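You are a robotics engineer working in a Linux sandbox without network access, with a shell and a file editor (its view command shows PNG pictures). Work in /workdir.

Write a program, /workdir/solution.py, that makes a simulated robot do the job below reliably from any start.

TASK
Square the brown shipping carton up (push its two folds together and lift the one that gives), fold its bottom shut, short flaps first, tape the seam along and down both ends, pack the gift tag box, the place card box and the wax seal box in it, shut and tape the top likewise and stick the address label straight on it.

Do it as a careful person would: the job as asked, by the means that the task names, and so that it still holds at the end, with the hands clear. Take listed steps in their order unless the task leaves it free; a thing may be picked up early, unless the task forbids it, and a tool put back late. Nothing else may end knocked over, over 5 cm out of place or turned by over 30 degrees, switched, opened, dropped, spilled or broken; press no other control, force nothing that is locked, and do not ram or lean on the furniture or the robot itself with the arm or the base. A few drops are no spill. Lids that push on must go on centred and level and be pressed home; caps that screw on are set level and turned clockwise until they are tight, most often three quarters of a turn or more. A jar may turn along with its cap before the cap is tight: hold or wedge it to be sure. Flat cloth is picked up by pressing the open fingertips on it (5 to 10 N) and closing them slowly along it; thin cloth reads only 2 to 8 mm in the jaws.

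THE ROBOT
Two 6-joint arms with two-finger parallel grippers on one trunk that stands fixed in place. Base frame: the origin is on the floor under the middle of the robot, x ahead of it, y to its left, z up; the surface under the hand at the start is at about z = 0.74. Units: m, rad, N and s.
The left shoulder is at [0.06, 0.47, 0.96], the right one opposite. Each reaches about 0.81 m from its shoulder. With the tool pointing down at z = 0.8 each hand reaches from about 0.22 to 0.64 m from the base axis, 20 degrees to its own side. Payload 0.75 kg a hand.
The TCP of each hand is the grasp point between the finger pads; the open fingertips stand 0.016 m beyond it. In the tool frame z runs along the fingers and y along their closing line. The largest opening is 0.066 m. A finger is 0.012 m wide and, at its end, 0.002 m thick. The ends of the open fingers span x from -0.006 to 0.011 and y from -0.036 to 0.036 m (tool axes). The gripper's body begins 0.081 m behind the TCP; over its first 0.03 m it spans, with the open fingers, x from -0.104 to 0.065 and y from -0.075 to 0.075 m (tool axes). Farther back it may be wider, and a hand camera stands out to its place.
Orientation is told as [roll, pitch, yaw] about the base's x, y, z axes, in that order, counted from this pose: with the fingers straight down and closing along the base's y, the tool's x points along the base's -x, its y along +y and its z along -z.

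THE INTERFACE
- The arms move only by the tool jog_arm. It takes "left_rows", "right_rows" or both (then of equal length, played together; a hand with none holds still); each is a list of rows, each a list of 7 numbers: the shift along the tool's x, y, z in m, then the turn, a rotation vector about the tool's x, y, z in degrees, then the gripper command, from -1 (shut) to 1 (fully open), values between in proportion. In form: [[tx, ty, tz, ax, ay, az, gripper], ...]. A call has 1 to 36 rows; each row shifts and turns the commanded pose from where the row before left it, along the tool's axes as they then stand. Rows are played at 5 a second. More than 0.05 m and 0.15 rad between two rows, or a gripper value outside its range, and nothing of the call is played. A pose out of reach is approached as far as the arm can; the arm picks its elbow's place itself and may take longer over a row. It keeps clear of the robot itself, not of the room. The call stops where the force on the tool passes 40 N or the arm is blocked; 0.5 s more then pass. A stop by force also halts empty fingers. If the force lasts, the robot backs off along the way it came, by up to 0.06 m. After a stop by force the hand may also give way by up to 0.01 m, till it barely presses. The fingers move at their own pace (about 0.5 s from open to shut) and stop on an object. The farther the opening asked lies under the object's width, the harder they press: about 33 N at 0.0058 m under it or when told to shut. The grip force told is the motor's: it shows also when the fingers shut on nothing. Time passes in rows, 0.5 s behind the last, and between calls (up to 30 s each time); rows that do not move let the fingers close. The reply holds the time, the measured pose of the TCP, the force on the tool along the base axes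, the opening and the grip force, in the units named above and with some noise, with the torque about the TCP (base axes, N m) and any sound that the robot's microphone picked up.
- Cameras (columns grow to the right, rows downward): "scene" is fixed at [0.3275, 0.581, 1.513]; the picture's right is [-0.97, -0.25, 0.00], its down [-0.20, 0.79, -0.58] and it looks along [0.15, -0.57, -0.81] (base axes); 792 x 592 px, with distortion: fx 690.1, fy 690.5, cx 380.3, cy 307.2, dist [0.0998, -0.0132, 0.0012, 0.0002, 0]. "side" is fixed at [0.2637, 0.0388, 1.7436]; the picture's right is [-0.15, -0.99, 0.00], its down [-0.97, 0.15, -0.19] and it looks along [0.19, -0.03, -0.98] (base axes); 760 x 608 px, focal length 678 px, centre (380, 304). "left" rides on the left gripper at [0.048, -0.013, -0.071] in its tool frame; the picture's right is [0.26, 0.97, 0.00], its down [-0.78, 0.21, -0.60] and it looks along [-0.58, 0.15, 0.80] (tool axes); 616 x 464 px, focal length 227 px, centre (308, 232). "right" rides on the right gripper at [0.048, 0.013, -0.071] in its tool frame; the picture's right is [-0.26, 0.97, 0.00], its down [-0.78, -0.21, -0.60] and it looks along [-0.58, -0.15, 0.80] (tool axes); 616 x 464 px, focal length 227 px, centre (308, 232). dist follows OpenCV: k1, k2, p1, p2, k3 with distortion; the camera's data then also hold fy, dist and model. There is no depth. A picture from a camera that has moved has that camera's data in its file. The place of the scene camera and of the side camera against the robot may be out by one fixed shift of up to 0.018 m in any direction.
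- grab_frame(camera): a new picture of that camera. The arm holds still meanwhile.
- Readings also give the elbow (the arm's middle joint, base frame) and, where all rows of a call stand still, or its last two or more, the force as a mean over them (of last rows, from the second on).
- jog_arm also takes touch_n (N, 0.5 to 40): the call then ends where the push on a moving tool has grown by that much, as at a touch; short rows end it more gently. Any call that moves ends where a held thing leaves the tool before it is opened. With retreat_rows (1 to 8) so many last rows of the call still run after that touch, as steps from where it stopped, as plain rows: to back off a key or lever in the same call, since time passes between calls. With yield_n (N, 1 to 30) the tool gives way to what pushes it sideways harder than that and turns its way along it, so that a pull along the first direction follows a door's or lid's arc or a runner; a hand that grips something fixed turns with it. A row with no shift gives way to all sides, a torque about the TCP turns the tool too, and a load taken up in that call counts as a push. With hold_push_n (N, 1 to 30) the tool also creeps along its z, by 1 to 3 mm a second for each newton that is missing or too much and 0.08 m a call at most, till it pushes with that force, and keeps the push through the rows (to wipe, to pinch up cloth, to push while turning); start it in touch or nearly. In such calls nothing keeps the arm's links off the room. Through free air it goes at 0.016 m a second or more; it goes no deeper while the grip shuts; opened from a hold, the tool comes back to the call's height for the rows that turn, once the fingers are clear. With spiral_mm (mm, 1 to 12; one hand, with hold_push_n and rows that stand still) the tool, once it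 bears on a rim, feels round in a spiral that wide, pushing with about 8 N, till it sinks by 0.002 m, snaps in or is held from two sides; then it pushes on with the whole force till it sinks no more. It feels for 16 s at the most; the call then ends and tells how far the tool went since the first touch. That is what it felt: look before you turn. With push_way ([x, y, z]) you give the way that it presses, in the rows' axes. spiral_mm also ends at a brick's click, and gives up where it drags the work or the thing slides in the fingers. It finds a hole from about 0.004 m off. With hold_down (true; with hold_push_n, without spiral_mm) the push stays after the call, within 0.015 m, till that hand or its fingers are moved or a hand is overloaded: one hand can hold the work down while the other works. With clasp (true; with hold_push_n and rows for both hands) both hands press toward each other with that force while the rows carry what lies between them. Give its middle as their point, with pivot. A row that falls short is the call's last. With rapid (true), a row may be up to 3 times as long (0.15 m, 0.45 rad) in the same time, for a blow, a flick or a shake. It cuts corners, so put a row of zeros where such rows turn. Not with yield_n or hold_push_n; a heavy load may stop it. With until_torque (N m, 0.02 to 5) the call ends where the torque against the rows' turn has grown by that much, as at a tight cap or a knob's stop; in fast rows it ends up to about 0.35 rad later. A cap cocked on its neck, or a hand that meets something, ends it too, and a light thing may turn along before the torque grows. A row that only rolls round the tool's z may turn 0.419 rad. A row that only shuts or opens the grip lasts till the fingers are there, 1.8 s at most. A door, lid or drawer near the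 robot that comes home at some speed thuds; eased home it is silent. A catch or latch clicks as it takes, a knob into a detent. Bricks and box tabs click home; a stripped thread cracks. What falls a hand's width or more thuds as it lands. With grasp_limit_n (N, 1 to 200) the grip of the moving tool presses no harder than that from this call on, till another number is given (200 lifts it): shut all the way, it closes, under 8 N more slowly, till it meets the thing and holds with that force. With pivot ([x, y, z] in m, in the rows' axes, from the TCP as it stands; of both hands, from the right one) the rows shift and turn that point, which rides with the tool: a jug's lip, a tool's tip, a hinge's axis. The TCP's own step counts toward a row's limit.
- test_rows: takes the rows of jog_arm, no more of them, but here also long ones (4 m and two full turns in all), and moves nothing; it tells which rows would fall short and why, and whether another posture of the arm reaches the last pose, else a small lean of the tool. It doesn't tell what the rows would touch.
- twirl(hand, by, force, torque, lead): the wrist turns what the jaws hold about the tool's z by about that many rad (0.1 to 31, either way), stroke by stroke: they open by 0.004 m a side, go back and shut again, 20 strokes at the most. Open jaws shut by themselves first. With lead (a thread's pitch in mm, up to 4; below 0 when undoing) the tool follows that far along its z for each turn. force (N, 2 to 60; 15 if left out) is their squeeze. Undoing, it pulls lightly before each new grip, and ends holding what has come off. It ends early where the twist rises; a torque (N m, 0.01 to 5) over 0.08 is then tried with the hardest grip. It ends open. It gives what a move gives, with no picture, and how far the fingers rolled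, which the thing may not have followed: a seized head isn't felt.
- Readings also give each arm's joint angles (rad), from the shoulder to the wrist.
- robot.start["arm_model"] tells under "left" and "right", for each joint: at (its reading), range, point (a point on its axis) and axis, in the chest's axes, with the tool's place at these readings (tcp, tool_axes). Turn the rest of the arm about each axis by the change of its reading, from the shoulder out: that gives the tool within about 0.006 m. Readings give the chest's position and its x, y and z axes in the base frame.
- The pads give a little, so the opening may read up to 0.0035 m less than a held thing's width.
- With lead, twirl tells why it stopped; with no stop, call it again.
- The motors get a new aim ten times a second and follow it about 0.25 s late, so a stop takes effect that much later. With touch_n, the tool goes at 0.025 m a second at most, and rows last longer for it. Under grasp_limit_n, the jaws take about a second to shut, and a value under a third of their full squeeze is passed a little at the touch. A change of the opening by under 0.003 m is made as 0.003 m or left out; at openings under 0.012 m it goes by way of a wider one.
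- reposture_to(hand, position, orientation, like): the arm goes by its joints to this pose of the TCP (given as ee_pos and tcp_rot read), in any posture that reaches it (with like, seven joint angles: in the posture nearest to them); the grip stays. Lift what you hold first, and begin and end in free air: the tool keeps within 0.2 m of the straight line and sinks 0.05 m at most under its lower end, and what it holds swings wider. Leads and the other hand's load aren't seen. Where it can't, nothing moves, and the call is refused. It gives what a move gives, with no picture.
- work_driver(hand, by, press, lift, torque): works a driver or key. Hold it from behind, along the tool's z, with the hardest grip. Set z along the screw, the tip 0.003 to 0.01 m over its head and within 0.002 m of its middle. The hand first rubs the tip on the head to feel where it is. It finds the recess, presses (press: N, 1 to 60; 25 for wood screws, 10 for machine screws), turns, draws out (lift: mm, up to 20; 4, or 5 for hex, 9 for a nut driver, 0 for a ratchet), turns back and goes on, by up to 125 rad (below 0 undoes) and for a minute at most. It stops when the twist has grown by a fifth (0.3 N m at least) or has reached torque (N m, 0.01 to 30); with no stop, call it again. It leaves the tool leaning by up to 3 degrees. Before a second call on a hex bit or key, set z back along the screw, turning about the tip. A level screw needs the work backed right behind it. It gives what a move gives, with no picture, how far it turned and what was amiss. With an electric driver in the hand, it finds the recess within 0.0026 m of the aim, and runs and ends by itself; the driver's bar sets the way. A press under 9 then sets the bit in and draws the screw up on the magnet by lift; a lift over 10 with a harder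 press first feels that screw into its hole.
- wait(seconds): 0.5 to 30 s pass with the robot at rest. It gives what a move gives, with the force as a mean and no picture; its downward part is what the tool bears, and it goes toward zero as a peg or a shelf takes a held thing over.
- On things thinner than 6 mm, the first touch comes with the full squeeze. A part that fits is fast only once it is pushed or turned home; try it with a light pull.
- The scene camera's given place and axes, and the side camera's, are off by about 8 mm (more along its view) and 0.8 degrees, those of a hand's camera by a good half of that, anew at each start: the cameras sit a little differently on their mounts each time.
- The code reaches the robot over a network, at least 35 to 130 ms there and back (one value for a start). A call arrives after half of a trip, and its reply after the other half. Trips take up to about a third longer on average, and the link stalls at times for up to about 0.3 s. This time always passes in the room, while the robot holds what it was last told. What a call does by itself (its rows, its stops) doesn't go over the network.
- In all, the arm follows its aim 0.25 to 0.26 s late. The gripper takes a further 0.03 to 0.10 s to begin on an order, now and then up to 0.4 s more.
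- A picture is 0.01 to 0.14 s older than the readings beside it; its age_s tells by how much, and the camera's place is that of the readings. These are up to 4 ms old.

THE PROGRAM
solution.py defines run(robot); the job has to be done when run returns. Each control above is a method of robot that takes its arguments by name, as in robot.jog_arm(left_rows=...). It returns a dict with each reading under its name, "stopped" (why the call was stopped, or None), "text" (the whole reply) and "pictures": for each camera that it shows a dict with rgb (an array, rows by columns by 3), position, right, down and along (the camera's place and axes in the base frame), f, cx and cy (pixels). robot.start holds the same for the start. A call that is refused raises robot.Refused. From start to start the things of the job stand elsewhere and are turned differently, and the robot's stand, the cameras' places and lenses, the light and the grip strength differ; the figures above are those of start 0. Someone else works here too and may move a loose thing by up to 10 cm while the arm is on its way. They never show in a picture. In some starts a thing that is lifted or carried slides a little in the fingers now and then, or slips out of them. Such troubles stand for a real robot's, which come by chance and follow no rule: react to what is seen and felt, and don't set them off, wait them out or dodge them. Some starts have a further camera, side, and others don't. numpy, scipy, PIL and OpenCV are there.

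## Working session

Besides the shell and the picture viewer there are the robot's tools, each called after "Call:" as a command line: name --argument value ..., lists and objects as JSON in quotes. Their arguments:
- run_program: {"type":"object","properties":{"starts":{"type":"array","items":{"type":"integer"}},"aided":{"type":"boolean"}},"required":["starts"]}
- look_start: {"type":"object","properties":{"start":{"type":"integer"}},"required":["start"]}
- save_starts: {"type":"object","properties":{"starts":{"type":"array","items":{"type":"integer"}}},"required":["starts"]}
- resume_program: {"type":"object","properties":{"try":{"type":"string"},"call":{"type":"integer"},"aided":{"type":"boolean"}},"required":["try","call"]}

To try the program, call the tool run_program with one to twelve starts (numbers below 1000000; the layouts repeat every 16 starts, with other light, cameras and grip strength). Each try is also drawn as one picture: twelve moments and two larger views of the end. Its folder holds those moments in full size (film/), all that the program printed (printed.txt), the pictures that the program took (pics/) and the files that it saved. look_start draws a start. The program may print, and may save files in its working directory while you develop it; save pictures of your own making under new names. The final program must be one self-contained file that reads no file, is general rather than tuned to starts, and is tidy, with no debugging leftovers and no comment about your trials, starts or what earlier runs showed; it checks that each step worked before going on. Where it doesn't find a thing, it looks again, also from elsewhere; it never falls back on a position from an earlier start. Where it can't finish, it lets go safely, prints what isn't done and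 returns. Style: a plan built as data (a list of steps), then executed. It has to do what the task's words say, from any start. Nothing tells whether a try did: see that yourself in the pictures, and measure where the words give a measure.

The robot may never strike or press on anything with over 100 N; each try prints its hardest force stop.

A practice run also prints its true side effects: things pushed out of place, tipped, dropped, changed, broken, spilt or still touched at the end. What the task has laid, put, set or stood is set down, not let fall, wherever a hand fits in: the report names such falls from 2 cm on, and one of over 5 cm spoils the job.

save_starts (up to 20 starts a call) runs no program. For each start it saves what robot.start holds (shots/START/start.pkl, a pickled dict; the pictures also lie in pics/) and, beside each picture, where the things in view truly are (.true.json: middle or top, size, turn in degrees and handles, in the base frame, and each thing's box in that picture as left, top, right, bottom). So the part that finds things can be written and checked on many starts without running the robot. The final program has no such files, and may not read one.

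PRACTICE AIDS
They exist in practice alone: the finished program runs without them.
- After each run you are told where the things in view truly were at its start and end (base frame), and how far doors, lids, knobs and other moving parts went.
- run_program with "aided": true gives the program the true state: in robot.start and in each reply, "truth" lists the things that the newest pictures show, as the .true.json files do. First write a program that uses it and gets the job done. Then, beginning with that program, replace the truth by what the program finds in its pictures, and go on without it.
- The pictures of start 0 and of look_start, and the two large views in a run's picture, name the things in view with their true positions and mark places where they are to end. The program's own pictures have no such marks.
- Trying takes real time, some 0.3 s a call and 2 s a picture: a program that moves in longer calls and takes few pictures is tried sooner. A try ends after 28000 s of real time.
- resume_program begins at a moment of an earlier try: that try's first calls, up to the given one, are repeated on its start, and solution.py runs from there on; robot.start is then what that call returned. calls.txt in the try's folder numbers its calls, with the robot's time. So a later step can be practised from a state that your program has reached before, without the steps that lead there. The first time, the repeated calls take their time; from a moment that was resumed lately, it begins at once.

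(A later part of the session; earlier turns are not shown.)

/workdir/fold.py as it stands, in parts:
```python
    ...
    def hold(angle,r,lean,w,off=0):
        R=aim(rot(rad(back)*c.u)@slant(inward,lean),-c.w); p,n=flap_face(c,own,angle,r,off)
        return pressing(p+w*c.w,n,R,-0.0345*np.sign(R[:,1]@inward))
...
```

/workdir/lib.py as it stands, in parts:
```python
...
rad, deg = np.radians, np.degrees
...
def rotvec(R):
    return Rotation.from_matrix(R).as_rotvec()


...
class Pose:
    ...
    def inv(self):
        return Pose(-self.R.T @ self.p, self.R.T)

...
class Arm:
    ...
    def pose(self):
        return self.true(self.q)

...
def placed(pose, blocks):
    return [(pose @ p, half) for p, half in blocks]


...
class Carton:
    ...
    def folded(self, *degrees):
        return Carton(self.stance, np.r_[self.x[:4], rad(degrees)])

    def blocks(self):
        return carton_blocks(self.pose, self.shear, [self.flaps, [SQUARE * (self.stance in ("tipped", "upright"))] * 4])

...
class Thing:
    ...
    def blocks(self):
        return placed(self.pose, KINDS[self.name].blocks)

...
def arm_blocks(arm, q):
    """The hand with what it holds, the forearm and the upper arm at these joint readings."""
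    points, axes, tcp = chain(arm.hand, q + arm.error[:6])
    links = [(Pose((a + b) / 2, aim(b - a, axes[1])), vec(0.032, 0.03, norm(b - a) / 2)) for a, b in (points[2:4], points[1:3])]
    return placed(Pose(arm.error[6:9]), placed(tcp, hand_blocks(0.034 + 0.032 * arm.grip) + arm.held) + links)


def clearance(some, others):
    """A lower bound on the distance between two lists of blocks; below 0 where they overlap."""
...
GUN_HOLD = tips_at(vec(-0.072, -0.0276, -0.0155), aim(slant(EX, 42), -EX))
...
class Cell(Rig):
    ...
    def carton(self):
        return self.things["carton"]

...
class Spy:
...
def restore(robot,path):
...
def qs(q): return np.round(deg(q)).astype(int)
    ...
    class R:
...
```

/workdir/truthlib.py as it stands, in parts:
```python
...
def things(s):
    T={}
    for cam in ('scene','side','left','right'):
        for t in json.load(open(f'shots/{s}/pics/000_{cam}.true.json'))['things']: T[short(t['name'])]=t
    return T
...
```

```bash
cd /workdir && cat > t200b.py <<'EOF'
from lib import *
import sys
for n in (192,193,194,485,486,487,488,489,490,491,493,495,641,642,643):
    cell=restore(None,(102,n,200)); L=cell.left; A=arm_blocks(L,L.q); F=cell.things['label feeder'].blocks(); K=cell.carton.folded(90,90,90,90)
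    G=placed(L.pose,L.held); P=L.pose@L.hold.inv()
    print(n,'feeder',round(1e3*clearance(A,F)),'carton: gun parts',[round(1e3*clearance([b],K.blocks())) for b in G],'lean',round(deg(np.arctan2(-P.R[2,0],P.R[:,0]@K.u)),1),'roll',round(deg(np.arcsin(P.R[2,2])),1),'yaw',round(deg(np.arcsin(P.R[:,0]@K.w)),1),'q',qs(L.q),'hold',np.round(L.hold.p,4),np.round(deg(rotvec(L.hold.R@GUN_HOLD.R.T)),1))
EOF
OMP_NUM_THREADS=1 python3 t200b.py; OMP_NUM_THREADS=1 python3 lt.py 97 | cut -c1-150; cat src/h_square.py | sed -n 60,140p
```

```text
192 feeder 93 carton: gun parts [80, 107, 93, 80, 173, 14, -2] lean 50.0 roll -0.3 yaw 0.9 q [ 67 -20 124 -64  49 -50] hold [-0.0793 -0.0276  0.0002] [ 0. -1.  0.]
193 feeder 58 carton: gun parts [75, 87, 101, 75, 182, 19, 6] lean 13.8 roll 19.4 yaw 1.9 q [  51  -33  163 -119   26   43] hold [-0.0793 -0.0276  0.0002] [ 0. -1.  0.]
194 feeder 57 carton: gun parts [64, 81, 91, 64, 172, 8, -4] lean 13.8 roll 17.3 yaw 0.9 q [  51  -29  163 -129   28   51] hold [-0.0793 -0.0276  0.0002] [ 0. -1.  0.]
485 feeder 47 carton: gun parts [79, 106, 92, 79, 172, 13, -3] lean 49.8 roll -0.7 yaw 1.5 q [ 60  -8 129 -80  34 -33] hold [-0.0813 -0.0276 -0.0022] [ 0.  -1.6  0. ]
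486 feeder 7 carton: gun parts [79, 91, 103, 78, 183, 21, 8] lean 13.4 roll 17.4 yaw 2.0 q [  40    2  163 -167   50   86] hold [-0.0813 -0.0276 -0.0022] [ 0.  -1.6  0. ]
487 feeder 16 carton: gun parts [69, 85, 93, 69, 174, 12, -1] lean 12.9 roll 17.0 yaw 1.5 q [  40    5  161 -169   52   87] hold [-0.0813 -0.0276 -0.0022] [ 0.  -1.6  0. ]
488 feeder 17 carton: gun parts [65, 83, 90, 65, 171, 8, -5] lean 12.9 roll 16.9 yaw 1.2 q [  40    6  160 -169   52   87] hold [-0.0813 -0.0276 -0.0022] [ 0.  -1.6  0. ]
489 feeder 20 carton: gun parts [62, 82, 86, 62, 167, 5, -8] lean 12.6 roll 17.0 yaw 1.4 q [  40    6  159 -169   52   87] hold [-0.0813 -0.0276 -0.0022] [ 0.  -1.6  0. ]
490 feeder 20 carton: gun parts [60, 78, 84, 59, 165, 2, -11] lean 13.4 roll 17.2 yaw 2.3 q [  41    6  158 -166   50   85] hold [-0.0813 -0.0276 -0.0022] [ 0.  -1.6  0. ]
491 feeder 29 carton: gun parts [55, 83, 80, 58, 161, -1, -16] lean 12.6 roll 16.1 yaw 1.7 q [  42    6  158 -165   51   85] hold [-0.0813 -0.0276 -0.0022] [ 0.  -1.6  0. ]
493 feeder 27 carton: gun parts [42, 72, 71, 43, 151, -12, -19] lean 33.8 roll 0.5 yaw -0.0 q [  54   -5  150 -137   36   36] hold [-0.0813 -0.0276 -0.0022] [ 0.  -1.6  0. ]
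495 feeder 30 carton: gun parts [43, 72, 68, 43, 148, -16, -20] lean 44.3 roll 0.4 yaw -0.7 q [  57   -7  140 -106   29   -2] hold [-0.0813 -0.0276 -0.0022] [ 0.  -1.6  0. ]
641 feeder 43 carton: gun parts [79, 106, 93, 80, 174, 13, -2] lean 50.1 roll -0.9 yaw 1.8 q [ 60  -9 129 -80  36 -33] hold [-0.0804 -0.0276 -0.0009] [ 0.  -1.4  0. ]
642 feeder 1 carton: gun parts [80, 90, 104, 80, 185, 22, 9] lean 13.8 roll 17.5 yaw 1.8 q [  41    2  163 -166   50   85] hold [-0.0804 -0.0276 -0.0009] [ 0.  -1.4  0. ]
643 feeder 12 carton: gun parts [70, 84, 95, 70, 175, 13, 0] lean 13.2 roll 17.0 yaw 1.0 q [  40    5  161 -168   52   86] hold [-0.0804 -0.0276 -0.0009] [ 0.  -1.4  0. ]

 100 G34 216 | +0 133,-1,-15 g21.8 | +0 126,-2,-23 g21.8 | +2 127,-4,-26 g21.8 | +2 127,-2,-24 g21.8 | +2 128,-4,-30 g21.8 R| +3 128,-6,-36 g22.1 R| +
 100 G34 464 | -1 129,7,-9 g21.8 | +1 128,8,-25 g21.8 R| +4 130,6,-43 g22.1 R| +4 127,8,-36 g22.1 R
 103 G21 176 | +1 131,-9,-16 g21.9 | +3 125,-10,-27 g22.4 R| +6 125,-15,-40 g23.2 R| +6 125,-8,-35 g23.2 
 104 G25 185 | +1 134,-3,-13 g22.0 | +1 126,-3,-19 g22.2 R| +3 126,-6,-34 g22.5 | +4 127,-5,-30 g22.5 
 104 G25 408 | +1 141,-11,-18 g22.2 | +1 129,-10,-19 g22.2 | +2 128,-9,-22 g22.5 | +3 127,-9,-25 g22.9 | +5 126,-10,-31 g23.6 | +7 126,-17,-36 g24.2 |
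 104 G25 482 | +1 140,-4,-18 g22.0 | +1 129,-1,-20 g22.0 R| +3 129,-4,-38 g22.3 R| +3 128,-4,-33 g22.4 R
 106 G23 207 | +0 133,-1,-16 g21.8 | +1 124,-1,-22 g22.0 R| +4 124,-7,-39 g22.6 R| +4 123,-1,-36 g22.6 
 106 G23 450 | +1 136,-1,-20 g21.8 | +2 126,-2,-24 g22.0 R| +3 124,-3,-30 g22.3 R| +3 124,-3,-33 g22.2 
 110 G34 191 | -0 129,-4,-13 g21.8 | +2 125,-2,-27 g22.1 R| +5 126,-8,-36 g22.1 R| +4 124,-5,-38 g22.1 
 110 G34 414 | -0 130,-2,-12 g21.8 | +2 124,-1,-23 g22.1 R| +2 123,0,-28 g22.4 R| +4 124,-4,-34 g22.4 
 114 G27 199 | -0 132,-1,-16 g21.8 | +2 125,-1,-26 g22.2 R| +5 126,-2,-37 g22.6 R| +5 125,-1,-40 g22.6 
 114 G27 414 | -0 129,-1,-13 g21.8 | +3 126,0,-26 g22.2 R| +6 126,-1,-42 g22.6 R| +6 126,0,-39 g22.6 
 120 G34 192 | +2 134,-3,-15 g22.1 | +2 126,-2,-21 g22.1 R| +2 127,-9,-30 g22.1 | +3 128,-4,-31 g22.1 R
 120 G34 439 | +2 139,-4,-21 g22.1 | +2 129,-2,-23 g22.1 R| +2 129,-3,-35 g22.1 R| +2 128,-1,-37 g22.1 
 127 G31 217 | -0 127,8,-12 g21.8 | +3 127,5,-26 g21.8 R| +5 127,-1,-44 g22.6 R| +5 126,0,-34 g22.6 
 127 G31 497 | -1 127,6,-7 g21.8 | +2 127,3,-20 g21.8 R| +0 127,6,-20 g21.8 RR| +1 126,0,-26 g21.8 
 140 G22 195 | +1 126,1,-14 g21.8 R| +8 127,-2,-35 g23.5 | +8 126,-2,-39 g23.5 R| +10 124,-8,-41 g24.5 R| +11 133,-3,-47 g24.5 
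 140 G22 440 | +1 132,-5,-19 g21.8 | +3 127,-8,-28 g22.1 R| +6 127,-11,-44 g22.8 | +6 125,-6,-43 g22.8 
  96 G34 217 | +0 130,-4,-12 g21.6 | +0 126,1,-16 g21.6 R| +4 128,-6,-39 g21.8 R| +3 127,-4,-32 g21.8 
  96 G34 463 | +1 140,-9,-22 g21.6 | +1 127,-9,-24 g21.6 R| +2 127,-10,-35 g21.6 R| +1 125,-7,-35 g21.6 
  97 G34 261 | +0 132,-2,-12 g21.6 | +1 126,-1,-23 g21.9 R| +3 126,-3,-37 g21.9 R| +2 124,-2,-30 g21.9 
  97 G34 540 | +1 130,0,-17 g22.1 | +2 124,1,-25 g22.3 R| +3 123,-7,-36 g22.5 R| +4 124,-5,-36 g22.5 R
  99 G28 207 | -0 129,5,-17 g21.6 | +1 126,3,-25 g22.0 R| +6 128,-3,-44 g22.3 R| +5 129,7,-41 g22.3 
  99 G28 461 | +0 130,5,-14 g21.6 | +3 126,3,-30 g22.0 R| +7 128,0,-45 g23.0 R| +6 125,6,-39 g23.0 
    return cell.locate(site)


def pin_ledge(cell, rise):
    """The left fingertips go in over the lowest flap and press on it; if they bear on top of the others, they try lower."""
    arm, carton = cell.left, cell.carton
    for height in (0.0075, 0.006, 0.0045):
        cell.move({arm: on_ledge(carton, 0, height) + rise}, 0.03)
        cell.settle(arm)
        pin = (on_ledge(carton, 0.016, 0.005) + rise).pushing(1.5 * carton.w - 13 * EZ)
        cell.move({arm: [on_ledge(carton, 0.016, height) + rise, pin]}, 0.02)
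        if arm.miss[2] < 0.004:
            return arm.goal
        cell.move({arm: [on_ledge(carton, forward, 0.017) + rise for forward in (0.016, -0.002)]}, 0.03)
    raise Trouble("the fingertips do not get onto the lowest flap")


def lift_fold(cell):
    """The left hand pins the lowest flap down; the right one pushes the right fold in, lifts it and bends the walls up."""
    left, right = cell.left, cell.right
    carton = cell.known("carton", *map(cell.carton.sheared, SHEARS))
    if carton.shear > rad(14):
        return
    site, gain = best_site(cell, carton, [lifting_costs, holding(*((arm, on_flat(carton, arm)) for arm in (left, right)))], [bending_costs])
    if gain > 0.8 * DETOUR:
        carton = drag_flat(cell, carton, site)
    left.grip = right.grip = -1.0

    def touches(carton):
        return {left: on_ledge(carton, -0.001, 0.002), right: at_fold(carton, 1.7) + 0.009 * carton.u}

    cell.approach("carton", *(Way(arm, [[touch + 0.1 * EZ, touch + 0.02 * EZ, touch]]) for arm, touch in touches(carton).items()))
    carton = cell.carton
    cell.move({arm: [touch + 0.004 * EZ, touch.pushing(-4 * EZ)] for arm, touch in touches(carton).items()}, 0.03)
    rise = {arm: np.clip(arm.miss[2], -0.004, 0.004) * EZ for arm in (left, right)}
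    cell.move({left: on_ledge(carton, 0, 0.006) + rise[left], right: (touches(carton)[right] + rise[right]).pushing(-2 * EZ)}, 0.03)
    pin = pin_ledge(cell, rise[left])

    def arc(carton, *angles):
        return [(at_fold(carton, angle) + rise[right]).pushing(-3 * carton.u) for angle in angles]

    cell.move({right: arc(carton, 2, 8, 18, 30)}, 0.04)
    lifted, support = cell.spot(cell.views(), [carton.sheared(28), carton], 0.03)
    if support >= SEEN and lifted.shear > rad(14):
        carton = lifted
        bend = [on_wall(carton, angle).pushing(-2 * carton.u) for angle in range(70, FIRST_BEND + 1, 10)]
        cell.move({right: arc(carton, 36, 48, 60) + bend}, 0.07)
        cell.call("wait", seconds=1)
        cell.move({right: [on_wall(carton, angle) for angle in (85, 70, 55, 40)]}, 0.1)
    else:
        cell.move({right: eased(arc(carton, 18, 8, 2))}, 0.05)
    cell.move({left: [pin + 0.003 * EZ, pin + (0.025 * EZ - 0.014 * carton.w), pin + (0.12 * EZ - 0.03 * carton.w)],
               right: [right.goal, right.goal + (0.03 * carton.u + 0.02 * EZ), right.goal + (0.04 * carton.u + 0.12 * EZ)]}, 0.12)
    if cell.locate(*map(carton.sheared, (35, 50, 20, 2))).shear < rad(14):
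        raise Trouble("the carton is still flat")


def bend_square(cell):
    """The left hand holds the lower wall; the right one bends the others far over, so that they spring back to upright."""
    left, right = cell.left, cell.right
    lift_fold(cell)
    carton = cell.carton
    if carton.shear > rad(80):
        return
    carton = bring(cell, bending_costs)
    left.grip, right.grip = 1.0, -1.0
    u, w, pin = carton.u, carton.w, on_lower_flap(carton)
    arc = [on_wall(carton, angle).pushing(-2 * u) for angle in np.linspace(deg(carton.shear), LAST_BEND, 11)]
    back = [on_wall(carton, angle) for angle in (120, 105, 90, 78)]
    hold = Way(left, [[pin + (0.14 * EZ - 0.05 * w), pin + (0.025 * EZ - 0.022 * w), pin + 0.008 * EZ, pin, pin.pushing(-10 * EZ)]])
    bend = Way(right, [[arc[0] + (0.05 * u + 0.12 * EZ), arc[0] + 0.04 * u] + arc + back + [back[-1] + (0.06 * u + 0.1 * EZ)]])
    cell.approach("carton", hold, bend)
    cell.move({left: hold.path[2:]}, 0.05)
    cell.move({right: bend.path[2:-5]}, 0.1)
    cell.call("wait", seconds=13)
    cell.move({right: bend.path[-5:-1]}, 0.1)
    cell.move({left: hold.path[3::-1], right: bend.path[-1]}, 0.12)
    if cell.locate(*map(cell.carton.sheared, SHEARS[::-1])).shear < rad(76):
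        raise Trouble("the carton is not square")
```

```bash
cd /workdir && cat src/[a-y]_*.py | diff - solution.py && echo same && wc -l solution.py && ls && diff -r src bak/src_103 && echo src_same
```

```text
same
2299 solution.py
__pycache__
bak
calib.pkl
ct.py
dn.py
dr.sh
dry.py
e.py
e75.py
e83.py
e84.py
e87.py
e88.py
e89.py
e90.py
e91.py
e92.py
e94.py
e95.py
e96.py
e98.py
e_mix.py
e_ns.py
ed.py
ed1.py
ed2.py
ed3.py
ev
final.py
fitarm.py
fold.py
fr.py
full.py
gf.py
gh.py
gn.py
grid.py
gt.py
gtl.py
kl.py
kl2.py
kl3.py
kl4.py
last
lb.py
lg.py
lib.py
lo.py
lo2.py
lo3.py
lt.py
lw.py
mk
mkworlds.py
mont.py
mos.py
offl.py
old
pb.py
pe.py
pics
pk.py
runs
sh.py
shots
shots.png
shots_a.png
shots_b.png
sl.py
solution.py
src
st.py
start0
t.py
t1.py
t2.py
t200.py
t200b.py
t216.py
t216b.py
t3.py
t_ed.py
tr.py
truthlib.py
v
v.png
vf.py
worlds.pkl
worlds16.pkl
src_same
```

```bash
cd /workdir && cat src/k_fold.py && cat src/l_tape.py
```

```text
# ---------------------------------------------------------------- folding an end shut

def on_flap(carton, k, angle, radius, shift, R, force=0.0, off=0.0, finger=0.0):
    """The pose that pushes on a standing carton's flap, folded so far, at that distance from its crease."""
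    hinge, t = carton.hinge(k), rad(angle)
    normal = hinge.R @ vec(-np.cos(t), 0, np.sin(t))
    point = hinge(radius * vec(np.sin(t), 0, np.cos(t))) + (CARD / 2 + off) * normal + shift
    return pressing(point, normal, R, finger).pushing(-force * normal)


def flap_path(carton, k, last, radius, shift, axes, force, finger=0.0):
    """From clear above a flap onto it, and round with it to the last angle; axes(angle) gives the hand's axes."""
    first = min(deg(carton.flaps[k]), last - 20)

    def at(angle, force=0.0, off=0.0):
        return on_flap(carton, k, angle, radius, shift, axes(angle), force, off, finger)

    angles = np.linspace(first, last, int((last - first) / 12) + 2)
    return [at(first, off=0.03) + 0.04 * EZ, at(first, off=0.018)] + [at(a, force * min(1, (a - first) / 45)) for a in angles]


def short_path(carton, arm, last, across):
    inward = arm.side * carton.u
    return flap_path(carton, 2 + arm.side, last, 0.05, across * carton.w, lambda a: aim(slant(inward, 50 - a / 8), -inward), 5)


def holding_path(carton, arm):
    """One open finger presses the short flap on its side down; then the hand rights itself, a finger on each flap."""
    inward, k, where = arm.side * carton.u, 2 + arm.side, 0.046 * carton.w

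    def axes(lean):
        return aim(rot(rad(10) * carton.u) @ slant(inward, lean), -carton.w)

    finger = -0.0345 * np.sign(axes(0)[:, 1] @ inward)
    path = flap_path(carton, k, 97, 0.0725, where, lambda a: axes(28), 3.5, finger)
    path += [on_flap(carton, k, 97, 0.0725, where, axes(lean), force, 0, finger) for lean, force in ((17, 3.5), (6, 7))]
    return path + [path[-1] + 0.015 * EZ, path[-1] + (0.1 * EZ - 0.04 * outward(arm, carton.top))]


def long_flap_hold(carton, arm, k, angle, lean=65, roll=-1):
    """The pose that pinches a long flap, folded so far, by its end on the hand's side."""
    inward, flap = arm.side * carton.u, carton.hinge(k) @ Pose(R=rot(rad(angle) * EY))
    z = inward * np.sin(rad(lean)) - flap.R[:, 2] * np.cos(rad(lean))
    return tips_at(flap(0.048 * EZ) - 0.08 * inward, aim(z, roll * flap.R[:, 2]))


def pinching_way(cell, arm, k):
    """The fingers take a long flap by its end, turn it about its crease and let it come back half way."""
    carton, paths, arm.grip = cell.carton, [], grip_for(0.03)
    angles = np.linspace(min(deg(carton.flaps[k]), 50), 78, 9)
    for how in product((65, 75, 85), (-1, 1)):
        start, *poses = (long_flap_hold(carton, arm, k, angle, *how) for angle in (*angles, 68, 58, 48))
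        pushing = [pose.pushing(-(3 + angle / 25) * EZ) for pose, angle in zip(poses, angles[1:])]
        paths.append([backed(start, 0.045) + 0.03 * EZ, backed(start, 0.045), start] + pushing + poses[-3:])
    return Way(arm, paths, cell.obstacles("carton"))


def folding_costs(cell, carton, sites, holder, helper):
    """The costs of shutting an end with one hand as the holder of the short flaps."""
    hands = [(holder, pose) for pose in holding_path(carton, holder)[-3:-1]]
    hands += [(arm, pose) for arm in (holder, helper) for pose in short_path(carton, arm, 100, 0)[1::5]]
    hands += [(arm, long_flap_hold(carton, arm, k, angle)) for arm, k in ((helper, 0), (holder, 2)) for angle in (0, 78)]
    return site_costs(cell, carton, sites, hands)


def closing_costs(cell, carton, sites):
    return np.minimum(folding_costs(cell, carton, sites, cell.left, cell.right), folding_costs(cell, carton, sites, cell.right, cell.left))


def fold_states(carton):
    return [carton.folded(*angles) for angles in ((0, 57, 0, 57), (42, 88, 42, 88), (42, 88, 0, 88), (0, 0, 0, 0))]


def fold_short_flaps(cell):
    """Both hands fold the short flaps in together. They spring back half way."""
    carton = cell.known("carton", *fold_states(cell.carton))
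    if carton.flaps[1::2].min() > rad(40):
        return
    carton = bring(cell, closing_costs, taping_costs)
    cell.left.grip = cell.right.grip = -1.0
    ways = [Way(arm, [short_path(carton, arm, 100, 0)]) for arm in (cell.left, cell.right)]
    cell.approach("carton", *ways)
    cell.move({way.arm: way.path[2:] for way in ways}, 0.1)
    cell.call("wait", seconds=3)
    cell.move({way.arm: eased(way.path[:-4:-1]) + [way.path[-3] + (0.06 * EZ - 0.02 * way.arm.side * carton.u)] for way in ways}, 0.12)
    cell.things["carton"] = cell.carton.folded(0, 57, 0, 57)
    if cell.locate(*fold_states(cell.carton)[::3]).flaps[1::2].min() < rad(40):
        raise Trouble("the short flaps have not stayed folded")


def hold_short_flaps(cell, holder, helper):
    """Both hands press the short flaps down, and the holder takes both over. Returns the path by which it is to leave."""
    carton, holder.grip, helper.grip = cell.carton, 1.0, -1.0
    hold, press = Way(holder, [holding_path(carton, holder)]), Way(helper, [short_path(carton, helper, 93, -0.02)])
    cell.approach("carton", hold, press)
    cell.move({holder: hold.path[2:-4], helper: press.path[2:]}, 0.08)
    cell.move({holder: hold.path[-4:-2]}, 0.05)
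    cell.move({helper: [helper.goal + 0.01 * EZ, helper.goal + (0.07 * EZ - 0.06 * helper.side * carton.u)]}, 0.1)
    return hold.path[-2:]


def turn_long_flap(cell, way, last):
    cell.move({way.arm: way.path[2]}, 0.08)
    cell.pinch(way.arm)
    cell.move({way.arm: way.path[3:last]}, 0.1)


def fold_long_flaps(cell):
    """One hand holds the short flaps down while the other folds the near long flap over them; then it folds the far flap.
    With both flaps in their fingers, the hands slide the carton to a better site for taping if there is need."""
    carton, arms = cell.known("carton", *fold_states(cell.carton)), (cell.left, cell.right)
    holder, helper = min(arms, arms[::-1], key=lambda pair: folding_costs(cell, carton, carton.x[None, :3], *pair)[0])
    if carton.flaps[1::2].min() < rad(80) or carton.flaps[0] < rad(25):
        leaving = hold_short_flaps(cell, holder, helper)
        near = pinching_way(cell, helper, 0)
        cell.begin(near)
        turn_long_flap(cell, near, -3)
        cell.move({holder: leaving}, 0.1)
    else:
        near = pinching_way(cell, helper, 0)
        cell.approach("carton", near)
        turn_long_flap(cell, near, -3)
    cell.things["carton"] = cell.carton.folded(78, 88, deg(cell.carton.flaps[2]), 88)
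    far = pinching_way(cell, holder, 2)
    cell.begin(far)
    turn_long_flap(cell, far, 5)
    cell.move({helper: near.path[-3:], holder: far.path[5:-3]}, 0.1)
    cell.call("wait", seconds=6)
    cell.move({holder: far.path[-3:]}, 0.1)
    carton = cell.things["carton"] = cell.carton.folded(42, 88, 42, 88)
    site, gain = best_site(cell, carton, [taping_costs, holding(*((arm, arm.goal) for arm in arms))])
    if gain > 0.6:
        slide(cell, arms, carton, site, 2)
    cell.release(arms, 0.02)
    cell.move({arm: backed(arm.goal, 0.05) for arm in arms}, 0.1)
    flaps = cell.locate(cell.carton, *fold_states(cell.carton)[::2]).flaps
    if flaps[::2].min() < rad(25) or flaps[1::2].min() < rad(78):
        raise Trouble("the long flaps have not stayed over the short ones")


# ---------------------------------------------------------------- taping a seam

TAIL = 0.044
ACROSS, ASIDE = 0.014, -0.042                           # where the holding fingers end: across the seam, and beside the gun


def skew(lean):
    """How fully the gun is skewed. Only at a low slope do the jaws bear its weight and its push on the left end together,
    and there it is rolled a little, to keep the hand up."""
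    return np.clip((30 - lean) / 18, 0, 1)


def gun_on(carton, hold, along, depth, face, lean, force=0.0, off=0.0):
    """The hand's pose with the gun's roller on the seam's line, so far along it to the left and so far below the top.
    face is -90 on the right end, 0 on the top and 90 on the left end; lean is the gun's slope."""
    ahead = -carton.u
    normal = ahead * np.sin(rad(face)) + EZ * np.cos(rad(face))
    nose, side = -(ahead * np.cos(rad(lean)) + EZ * np.sin(rad(lean))), np.cross(EZ, ahead)
    R = rot(rad(4) * skew(lean) * EZ) @ rot(rad(18) * skew(lean) * ahead) @ np.column_stack([nose, np.cross(side, nose), side])
    roller = carton.top + along * ahead - depth * EZ + (ROLLER_RADIUS + off) * normal
    return (Pose(roller - R @ ROLLER, R) @ hold).pushing(-force * normal + 0.2 * force * np.cross(side, normal))


# The gun's way, leg by leg: along, depth, face, lean, force and how far off the carton.
GUN_LEGS = {
    "wait": [(0.16, 0, 0, 42, 0, 0.15)],
    "over": [(0.02, 0, 0, 44, 0, 0.12), (-0.07, 0, 0, 46, 0, 0.09), (-END, 0, -25, 51, 0, 0.05), (-END, 0, -90, 63, 0, 0.012),
             (-END, TAIL, -90, 72, 0, 0.007)],
    "start": [(-END, TAIL, -90, 73, 0), (-END, TAIL, -90, 75, 7, -0.016), (-END, 0.02, -90, 73, 7, -0.016),
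              (-END, -0.004, -90, 69, 6, -0.013), (-END, -0.018, -90, 67, 3, -0.012), (-0.1, 0, 0, 66, 4), (-0.1, 0, 0, 67, 0, 0.008),
              (-0.085, 0, 0, 68, 0, 0.008), (-0.083, 0, 0, 69, 8, -0.002), (-0.05, 0, 0, 75, 8, -0.002)],
    "along": [(along, 0, 0, 79, 8, -0.002) for along in (-0.025, 0.02, 0.065, 0.105)] + [(0.103, 0, 0, lean, 5) for lean in (70, 60, 50)],
    "round": [(0.103, 0, 0, 42, 0, 0.012), (END + 0.008, 0, 0, 30, 0, 0.012), (END + 0.024, 0, 0, 20, 0, 0.004),
              (END, 0.009, 90, 12, 0, 0.01)],
    "press": [(END, 0.009, 90, 12, 4, off) for off in (-0.003, -0.008, -0.013, -0.018)],
    "tilt": [(END, 0.02, 90, 20, 4, -0.004), (END, 0.026, 90, 28, 4, -0.004)],
    "cut": [(END, 0.028, 90, lean, 6, -0.005) for lean in (35, 41, 46, 51, 56)],
    "away": [(END, 0.036, 90, 48, 0, 0.02), (END, 0, 90, 45, 0, 0.025), (END, 0, 10, 42, 0, 0.1)]}


def gun_legs(carton, arm, hold):
    """The tracks of the gun's legs, and by how much of the allowed slack the gun has to be turned askew."""
    places = [where for leg in GUN_LEGS.values() for where in leg]
    path = [gun_on(carton, hold, *where) for where in places]
    slacks = [carton.level.R @ np.diag(rad(vec(4, 2, 8) + skew(where[3]) * vec(4, 0, -5))) for where in places]
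    track, worst = arm.bend(path, hold.inv()(ROLLER), slacks)
    entries = iter(zip(track, (pose.push for pose in path)))
    return {name: [next(entries) for _ in leg] for name, leg in GUN_LEGS.items()}, worst


def flat_on(carton, along, turn, across, height, force=0.0, lean=70):
    """The pose in which the back of the shut fingers lies flat across the seam."""
    way = rot(rad(turn) * EZ) @ carton.w
    R = aim(slant(way, lean), EZ)
    return Pose(carton.top - along * carton.u + across * carton.w + height * EZ - R @ vec(-0.001, 0, 0.016), R).pushing(-force * EZ)


def shutting_path(carton, along, turn):
    """The fingers come down flat on both long flaps, and go with the far one's edge till both are shut."""
    first = min(carton.flaps[2], rad(45))
    path = [flat_on(carton, along, turn, ACROSS + FLAP * (1 - np.sin(a)), FLAP * np.cos(a), 14 * (a - first) / (np.pi / 2 - first))
            for a in np.linspace(first, np.pi / 2, 5)]
    return [path[0] + (0.04 * EZ - 0.06 * carton.w), path[0] + 0.018 * EZ] + path


def taping_costs(cell, carton, sites):
    """The gun has to be turned askew where the seam runs too straight away from the left shoulder or begins too far from
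    it, and where it runs so far across, or ends so near, that the wrist comes to its end."""
    x, y = (sites[:, :2] - shoulder("left")[:2]).T
    distance, across, height = np.hypot(x, y), deg(np.arctan2(y, x) - sites[:, 2]), carton.top[2] - TABLE
    askew = np.max([30 * distance + 8.7 * height - 0.09 * across - 14.8, 0.24 * (across - 19), 19.5 - 30 * distance - 18 * height], 0)
    gun = [gun_on(carton, GUN_HOLD, *GUN_LEGS[leg][k]) @ GUN_HOLD.inv() for leg, k in (("over", -1), ("cut", 0), ("away", 0))]
    hands = [(cell.right, flat_on(carton, 0.035, 0, across, 0)) for across in (ACROSS, ASIDE)]
    cost = site_costs(cell, carton.folded(90, 90, 90, 90), sites, hands, [block for pose in gun for block in placed(pose, GUN.blocks)])
    return cost + 0.4 * askew ** 3 + lack(sites[:, 0] - 0.35, 0.05)


def holder_way(cell, legs):
    """The way for the hand that holds the flaps shut, out of the way of the gun's arm; its along and turn; and how it
    leans when it has stepped aside, where the robot's body is near."""
    arm, carton, leans, found = cell.right, cell.carton, (70, 59), []
    passing = [block for q, _ in legs["over"][-3:] + legs["start"][::2] for block in arm_blocks(cell.left, q)]
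    for place in product((0.035, 0.015, 0.055), (0, -10, 10, 20, -20)):
        paths = [shutting_path(carton, *place) + [flat_on(carton, *place, ASIDE, -0.03, 0, lean)] for lean in leans]
        way = Way(arm, paths, cell.obstacles("carton"), 0.45)
        if way.path:
            room = clearance(passing, arm_blocks(arm, arm.trace(way.path, way.q)[-2]))
            found.append((min(0.012, room) + 0.05 * way.ease - 0.0001 * len(found), way, place, leans[way.choice]))
    if not found:
        raise Trouble("the flaps are out of reach")
    return max(found, key=lambda f: f[0])[1:]


def peering_way(cell, arm):
    """To where an open hand's camera sees the end of the carton on its side, and the top."""
    inward, arm.grip = arm.side * cell.carton.u, 1.0
    end = cell.carton.top - END * inward
    axes = [aim(slant(rot(rad(turn) * EZ) @ inward, lean), EZ) for lean in (50, 38) for turn in (0, 25, -25)]
    return Way(arm, [[backed(tips_at(end, R), 0.14)] * 2 for R in axes], cell.obstacles())


def tape_shares(carton, views):
    """How much tape shows along the seam and down the right and the left end. Gloss and shade change the tape's colour,
    so it is told by how it differs from the card to both sides."""
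    def share(places, normal):
        points = carton.top + np.array(places)[:, None] @ carton.level.R.T + np.outer((0, -0.042, 0.042), carton.w)
        seen, taped = np.zeros((2, len(places)), bool)
        for view in views:
            uv = view.project(points)
            shown = (view.inside(uv) & (view.sample(uv, view.hidden) == 0)).all(1) & (unit(view.pose.p - points[0, 0]) @ normal > 0.25)
            f = view.sample(uv) * (0.4, 1, 1)
            seen |= shown
            taped |= shown & (norm(f[:, :1] - f[:, 1:], axis=-1).min(1) > 0.08)
        return taped.sum() / max(seen.sum(), len(places) / 2)

    seam = [(along, across, 0) for along in np.arange(-0.1, 0.101, 0.01) for across in (-0.009, 0.009)]
    ends = [[(k * END, across, -depth) for depth in (0.011, 0.028) for across in (-0.008, 0, 0.008)] for k in (1, -1)]
    return share(seam, EZ), share(ends[0], carton.u), share(ends[1], -carton.u)


def glide_until(cell, arm, track, speed, sound):
    """Goes along a track entry by entry, till that sound is heard."""
    for entry in track:
        cell.glide({arm: [entry]}, speed)
        if sound in cell.reply.get("heard", ""):
            break


def lay_left_tail(cell, legs, opening):
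    """Presses the roller on the left end till the tape takes, runs it up to the edge and down, and tilts the gun till the
    blade cuts. As the push pries the jaws wider than that opening, the roller sinks nine times as far."""
    left, carton = cell.left, cell.carton
    cell.glide({left: legs["round"]}, 0.06)
    glide_until(cell, left, legs["press"], 0.04, "rip")
    rise = np.clip(carton.top[2] - left.pose(left.point)[2] + 9 * (left.opening - opening) - 0.007, 0, 0.025)
    cell.move({left: [(left.goal + (0.002 * carton.u + height * EZ)).pushing(left.push) for height in (rise, rise, rise - 0.023)]}, 0.03)
    cell.glide({left: legs["tilt"]}, 0.06)
    glide_until(cell, left, legs["cut"], 0.06, "snap")
    cell.glide({left: legs["away"]}, 0.1)


def run_tape(cell):
    """The right hand holds the flaps shut and the carton down, while the left one runs the gun up the right end, along
    the seam and down the left end."""
    left, right = cell.left, cell.right
    cell.check_hold(left)
    legs, right.grip = gun_legs(cell.carton, left, left.hold)[0], -1.0
    cell.travel({left: legs["wait"][0][0]})
    holder, place, lean = holder_way(cell, legs)
    cell.approach("carton", holder)
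    right.point = vec(-0.008, 0, -0.002)
    cell.move({right: holder.path[2:-1]}, 0.05)
    carton, support = cell.carton.folded(90, 90, 90, 90).fitted(cell.views(), WIDE)
    legs, askew = gun_legs(carton, left, left.hold)
    if support < SEEN or askew > 3:
        raise Trouble("the carton is not shut, or not where the gun can be run over it")
    cell.things["carton"] = carton
    cell.glide({left: legs["over"][:-2]}, 0.15)
    cell.settle(left)
    cell.glide({left: legs["over"][-2:]}, 0.08)
    cell.taped.append(carton.stance)
    opening = left.opening
    cell.glide({left: legs["start"]}, 0.033, patience=3)
    aside = [(ACROSS, 0), (ACROSS, 0.014), (ASIDE, 0.014, 0, lean), (ASIDE, 0, 0, lean), (ASIDE, 0, 13, lean)]
    cell.move({right: [flat_on(carton, *place, *where) for where in aside]}, 0.08)
    cell.glide({left: legs["along"]}, 0.05, patience=3)
    lay_left_tail(cell, legs, opening)
    cell.move({right: [right.goal + 0.04 * EZ, holder.path[0]]}, 0.12)
    right.point = TIP


def tape_seam(cell):
    """Takes the gun, tapes the seam, puts the gun back and looks at the tape."""
    left = cell.left
    shut = [cell.carton.folded(90, 90, 90, 90)] * (cell.carton.stance in cell.taped)
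    carton = cell.known("carton", cell.carton.folded(42, 88, 42, 88), *shut)
    if carton.stance not in cell.taped and best_site(cell, carton, [taping_costs])[1] > 2 * DETOUR:
        if left.carried:
            put_back(cell, left)
        fold_long_flaps(cell)
    if not left.carried:
        leans = (0, 0), (6, 0), (-6, 0), (6, 6), (-12, 0), (12, 8), (18, 10), (24, 12), (30, 16)
        take(cell, left, "tape gun", [(GUN_HOLD, rad(vec(*lean, 0))) for lean in leans], 0.047, 200)
    run_tape(cell)
    put_back(cell, left)
    cell.begin(*(peering_way(cell, arm) for arm in cell.arms.values()))
    views = cell.views()
    seam, *ends = tape_shares(cell.locate(cell.carton, views=views), views)
    if seam < 0.85 or min(ends) < (0.8 if cell.taped.count(carton.stance) < 3 else 0.4):
        raise Trouble("the tape does not run along the seam and down both ends")
```

```bash
cd /workdir && cat src/g_site.py && cat src/y_plan.py && cat t216.py
```

```text
# ---------------------------------------------------------------- where the carton should be

REACH = 0.585                                           # how far from the shoulder a wrist works well
DETOUR = 1.2                                            # what it costs to have the carton moved once more
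FIELD_CORNER, FIELD_STEP = vec(0.1, -0.6, TABLE), 0.004


def lack(margin, wanted):
    """A cost that is 0 while a margin is as wide as wanted, and 1 when it is used up."""
    return np.maximum(0, 1 - margin / wanted) ** 2


def room_field(cell):
    """On a grid over the table: how far it is to the nearest thing other than the carton."""
    x, y, z = (low + np.arange(0, size, FIELD_STEP) for low, size in zip(FIELD_CORNER, (0.7, 1.2, 0.12)))
    field = np.inf
    for pose, half in cell.obstacles("carton"):
        beside = (np.abs((table_grid(x, y, TABLE) - pose.p) @ pose.R) - half)[..., :2].max(-1)
        field = np.minimum(field, np.maximum(beside[..., None], z - pose.p[2] - half[2]))
    return field


def site_costs(cell, carton, sites, hands=(), blocks=()):
    """How badly each site (x, y, yaw) suits some work, which is told for the carton where it is: the carton has to be on
    the table, the hands ([(arm, pose)]) at ease, and all of them and the further blocks clear of the other things."""
    turns = Rotation.from_euler("z", sites[:, 2:] - carton.x[2]).as_matrix()

    def moved(points, which=slice(None)):
        return (np.reshape(points, (-1, 3)) - carton.x[:3] * (1, 1, 0)) @ turns[which].swapaxes(1, 2) + sites[which, None] * (1, 1, 0)

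    cost = lack(moved(carton.feet())[..., 0].min(1) - cell.edge, 0.015)
    for arm in {arm for arm, _ in hands}:
        poses = [pose for other, pose in hands if other is arm]
        places, axes = moved([pose.p for pose in poses]) - arm.error[6:9], turns[:, None] @ [pose.R for pose in poses]
        cost += lack(REACH - norm(places - HAND * axes[..., 2] - shoulder(arm.hand), axis=-1).max(1), 0.02)
        cost += lack(arm.ease(solutions(arm.hand, places, axes) - arm.error[:6]).max(0).min(1) - 0.1, 0.12)
    blocks = [*carton.blocks(), *blocks]
    points = np.vstack([surface(blocks, 0.02), *corners(blocks), *(pose(hand_points()) for _, pose in hands)])
    points, room, field = points[points[:, 2] < TABLE + 0.11], np.full(len(sites), -0.03), room_field(cell)
    for some in np.array_split(np.flatnonzero(cost < cost.min() + 5), 20):
        room[some] = map_coordinates(field, (moved(points, some) - FIELD_CORNER).T / FIELD_STEP, order=0, mode="nearest").min(0)
    return cost + lack(room, 0.02) + 2 * lack(room, 0.007)


def best_site(cell, carton, needs, wishes=()):
    """The carton at the best site, and how much better that is than where it is. The needs, and the wishes of later
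    work, are functions that give the costs of sites."""
    axes = np.arange(cell.edge + 0.04, 0.6, 0.014), np.arange(-0.2, 0.26, 0.014), rad(np.arange(-105, -54, 5))
    sites = np.vstack([np.stack(np.meshgrid(*axes), -1).reshape(-1, 3), carton.x[:3]])
    costs = 2 * norm(sites[:, :2] - carton.x[:2], axis=1) + 0.5 * np.abs(wrap(sites[:, 2] - carton.x[2]))
    costs += sum(need(cell, carton, sites) for need in needs) + sum(np.minimum(DETOUR, wish(cell, carton, sites)) for wish in wishes)
    return carton.at(sites[costs.argmin()]), costs[-1] - costs.min()


def holding(*hands):
    """The need to keep these holds ((arm, pose)) on the carton."""
    return lambda cell, carton, sites: site_costs(cell, carton, sites, hands)


def slide(cell, arms, carton, site, lead=0.0, speed=0.05):
    """The hands, as they hold the carton, take it over the table to a site."""
    distance, turn = carton.level.gap(site.level)
    steps = np.linspace(0, 1, int(max(distance / 0.02, turn / 0.1)) + 2)[1:]
    paths = {arm: [carton.level.toward(site.level, t) @ carton.level.inv() @ arm.goal for t in steps] for arm in arms}
    cell.move({arm: [pose.pushing(arm.push + lead * unit(path[-1].p - arm.goal.p)) for pose in path] for arm, path in paths.items()}, speed)
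    cell.things["carton"] = site


def flap_holds(cell, carton):
    """For each hand that is to slide the open carton, the poses in which it may pinch a short flap by its free edge."""
    if carton.stance == "lying":
        up = carton.level.R @ vec(np.cos(carton.shear), 0, np.sin(carton.shear))
        point = carton.pose((-LENGTH / 2 - 0.001, 0.026 - HEIGHT / 2 - FLAP, 0.001)) + 0.105 * up
        return {cell.right: [tips_at(point, aim(carton.w * np.cos(rad(lean)) - up * np.sin(rad(lean)), roll * up))
                             for lean in (48, 38, 56) for roll in (-1, 1)]}
    flaps = {arm: carton.hinge(2 + arm.side) @ Pose(R=rot(carton.flaps[2 + arm.side] * EY)) for arm in (cell.left, cell.right)}
    return {arm: [tips_at(flap((FLAP - 0.022) * EZ), aim(carton.w * np.sin(rad(lean)) - flap.R[:, 2] * np.cos(rad(lean)), roll * carton.w))
                  for lean, roll in ((20, -1), (20, 1), (32, -1), (5, -1), (-12, -1))] for arm, flap in flaps.items()}


def bring(cell, need, *wishes):
    """If the open carton is badly placed for some work, takes it by its short flaps and slides it to a better site."""
    carton = cell.carton
    if need(cell, carton, carton.x[None, :3])[0] < 0.6 * DETOUR:
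        return carton
    holds = flap_holds(cell, carton)
    site, gain = best_site(cell, carton, [need, holding(*((arm, poses[0]) for arm, poses in holds.items()))], wishes)
    if gain < 0.6 * DETOUR:
        return carton
    ways, shift, arms = [], site.level @ carton.level.inv(), list(holds)
    for arm, poses in holds.items():
        arm.grip = grip_for(0.03)
        paths = [[backed(hold, 0.06) + 0.04 * EZ, backed(hold, 0.06), hold, shift @ hold, backed(shift @ hold, 0.05)] for hold in poses]
        ways.append(Way(arm, paths, cell.obstacles("carton") + cell.table))
    cell.approach("carton", *ways)
    cell.move({way.arm: way.path[2] for way in ways}, 0.06)
    cell.pinch(*arms)
    slide(cell, arms, cell.carton, site, 1.5)
    cell.move({arm: eased([arm.goal]) for arm in arms})
    cell.release(arms, 0.025)
    cell.move({arm: backed(arm.goal, 0.06) for arm in arms}, 0.1)
    return cell.locate(cell.carton)


# ---------------------------------------------------------------- the job

PLAN = [
    ("set the cameras and the arms against the mat", calibrate),
    ("find the things", survey),
    ("lift the flat carton's fold", lift_fold),
    ("square the carton up", bend_square),
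    ("stand it with its bottom up", roll_up, "upturned"),
    ("fold the bottom's short flaps", fold_short_flaps),
    ("fold the bottom's long flaps", fold_long_flaps),
    ("tape the bottom", tape_seam),
    ("tip the carton over", tip_over),
    ("stand it upright", roll_up, "upright"),
    ("pack the gift tag box", pack, "gift tag box"),
    ("pack the place card box", pack, "place card box"),
    ("make room between them", part_boxes),
    ("pack the wax seal box", pack, "wax seal box"),
    ("fold the top's short flaps", fold_short_flaps),
    ("fold the top's long flaps", fold_long_flaps),
    ("tape the top", tape_seam),
    ("take the address label", take_label),
    ("stick the label on", stick_label),
    ("see that the label lies straight", check_label),
]
TRIES = 4


def attempt(cell, text, step, *arguments):
    """Carries a step out, anew after any trouble. Returns whether it came off."""
    for _ in range(TRIES):
        try:
            step(cell, *arguments)
            return True
        except (Trouble, ValueError, cell.robot.Refused) as trouble:
            print(f"Trying to {text}: {trouble}")
            with suppress(Trouble, ValueError, cell.robot.Refused):
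                cell.recover()
    return False


def leave(cell):
    """Sets down what is still carried, and takes the hands clear."""
    for arm in cell.arms.values():
        if arm.carried in cell.things:
            put_back(cell, arm)
    if cell.things:
        cell.travel({arm: parked(arm) for arm in cell.arms.values()})


def run(robot):
    cell = Cell(robot)
    undone = [text for text, *_ in dropwhile(lambda step: attempt(cell, *step), PLAN)]
    if not attempt(cell, "take the hands clear", leave):
        undone.append("take the hands clear")
    print(f"Not done: {'; '.join(undone)}." if undone else "The job is done.")
from dry import *
import dry as D
w=W[8]; print({k:np.round(v,3) for k,v in w.items()})
def mk(x):
    robot=Fake(); robot.width=0; cell=robot.cell=CELL[0]=Dry(robot); cell.mat=w['mat']; cell.pics=0; cell.target=None
    for a in cell.arms.values(): a.aim=a.q=parked(a); a.command=forward(a.hand,a.aim)
    cell.things={n:Thing(n).at(v) for n,v in w.items() if n in('tape gun','label feeder')}
    cell.things['carton']=Carton('upright',np.r_[x[:2],rad(x[2]),SQUARE]).folded(42,88,42,88); cell.low={}; cell.who={}; cell.tags=[]
    return cell
for x in ((0.411,-0.008,-82),(0.43,-0.02,-80),(0.42,-0.015,-80)):
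    cell=mk(np.array(x)); c=cell.carton; site,gain=best_site(cell,c,[taping_costs])
    print(x,'cost',taping_costs(cell,c,c.x[None,:3]),'best',np.round(site.x[:2],3),deg(site.x[2]),'gain',round(gain,2),'gun room',round(1e3*clearance(c.blocks(),cell.things['tape gun'].blocks())),'feeder',round(1e3*clearance(c.blocks(),cell.things['label feeder'].blocks())))
    arms=(cell.left,cell.right); print('  roles',[folding_costs(cell,c,c.x[None,:3],*p) for p in (arms,arms[::-1])])
    for arm in arms:
        for k in (0,2):
            way=pinching_way(cell,arm,k)
            if way.path:
                T=arm.trace(way.path,way.q); B=[arm_blocks(arm,q) for q in T]
                print('  ',arm.hand,k,'choice',way.choice,'ease',round(way.ease,2),{n:[round(1e3*clearance(b,t.blocks())) for b in B[::2]] for n,t in cell.things.items() if n!='carton'})
    try: fold_long_flaps(cell)
    except Trouble as e: print(e)
    print('  ',{n:(round(v),cell.who.get(n)) for n,v in cell.low.items() if v<WARN[n]},np.round(cell.carton.x[:2],3),deg(cell.carton.x[2]))
```

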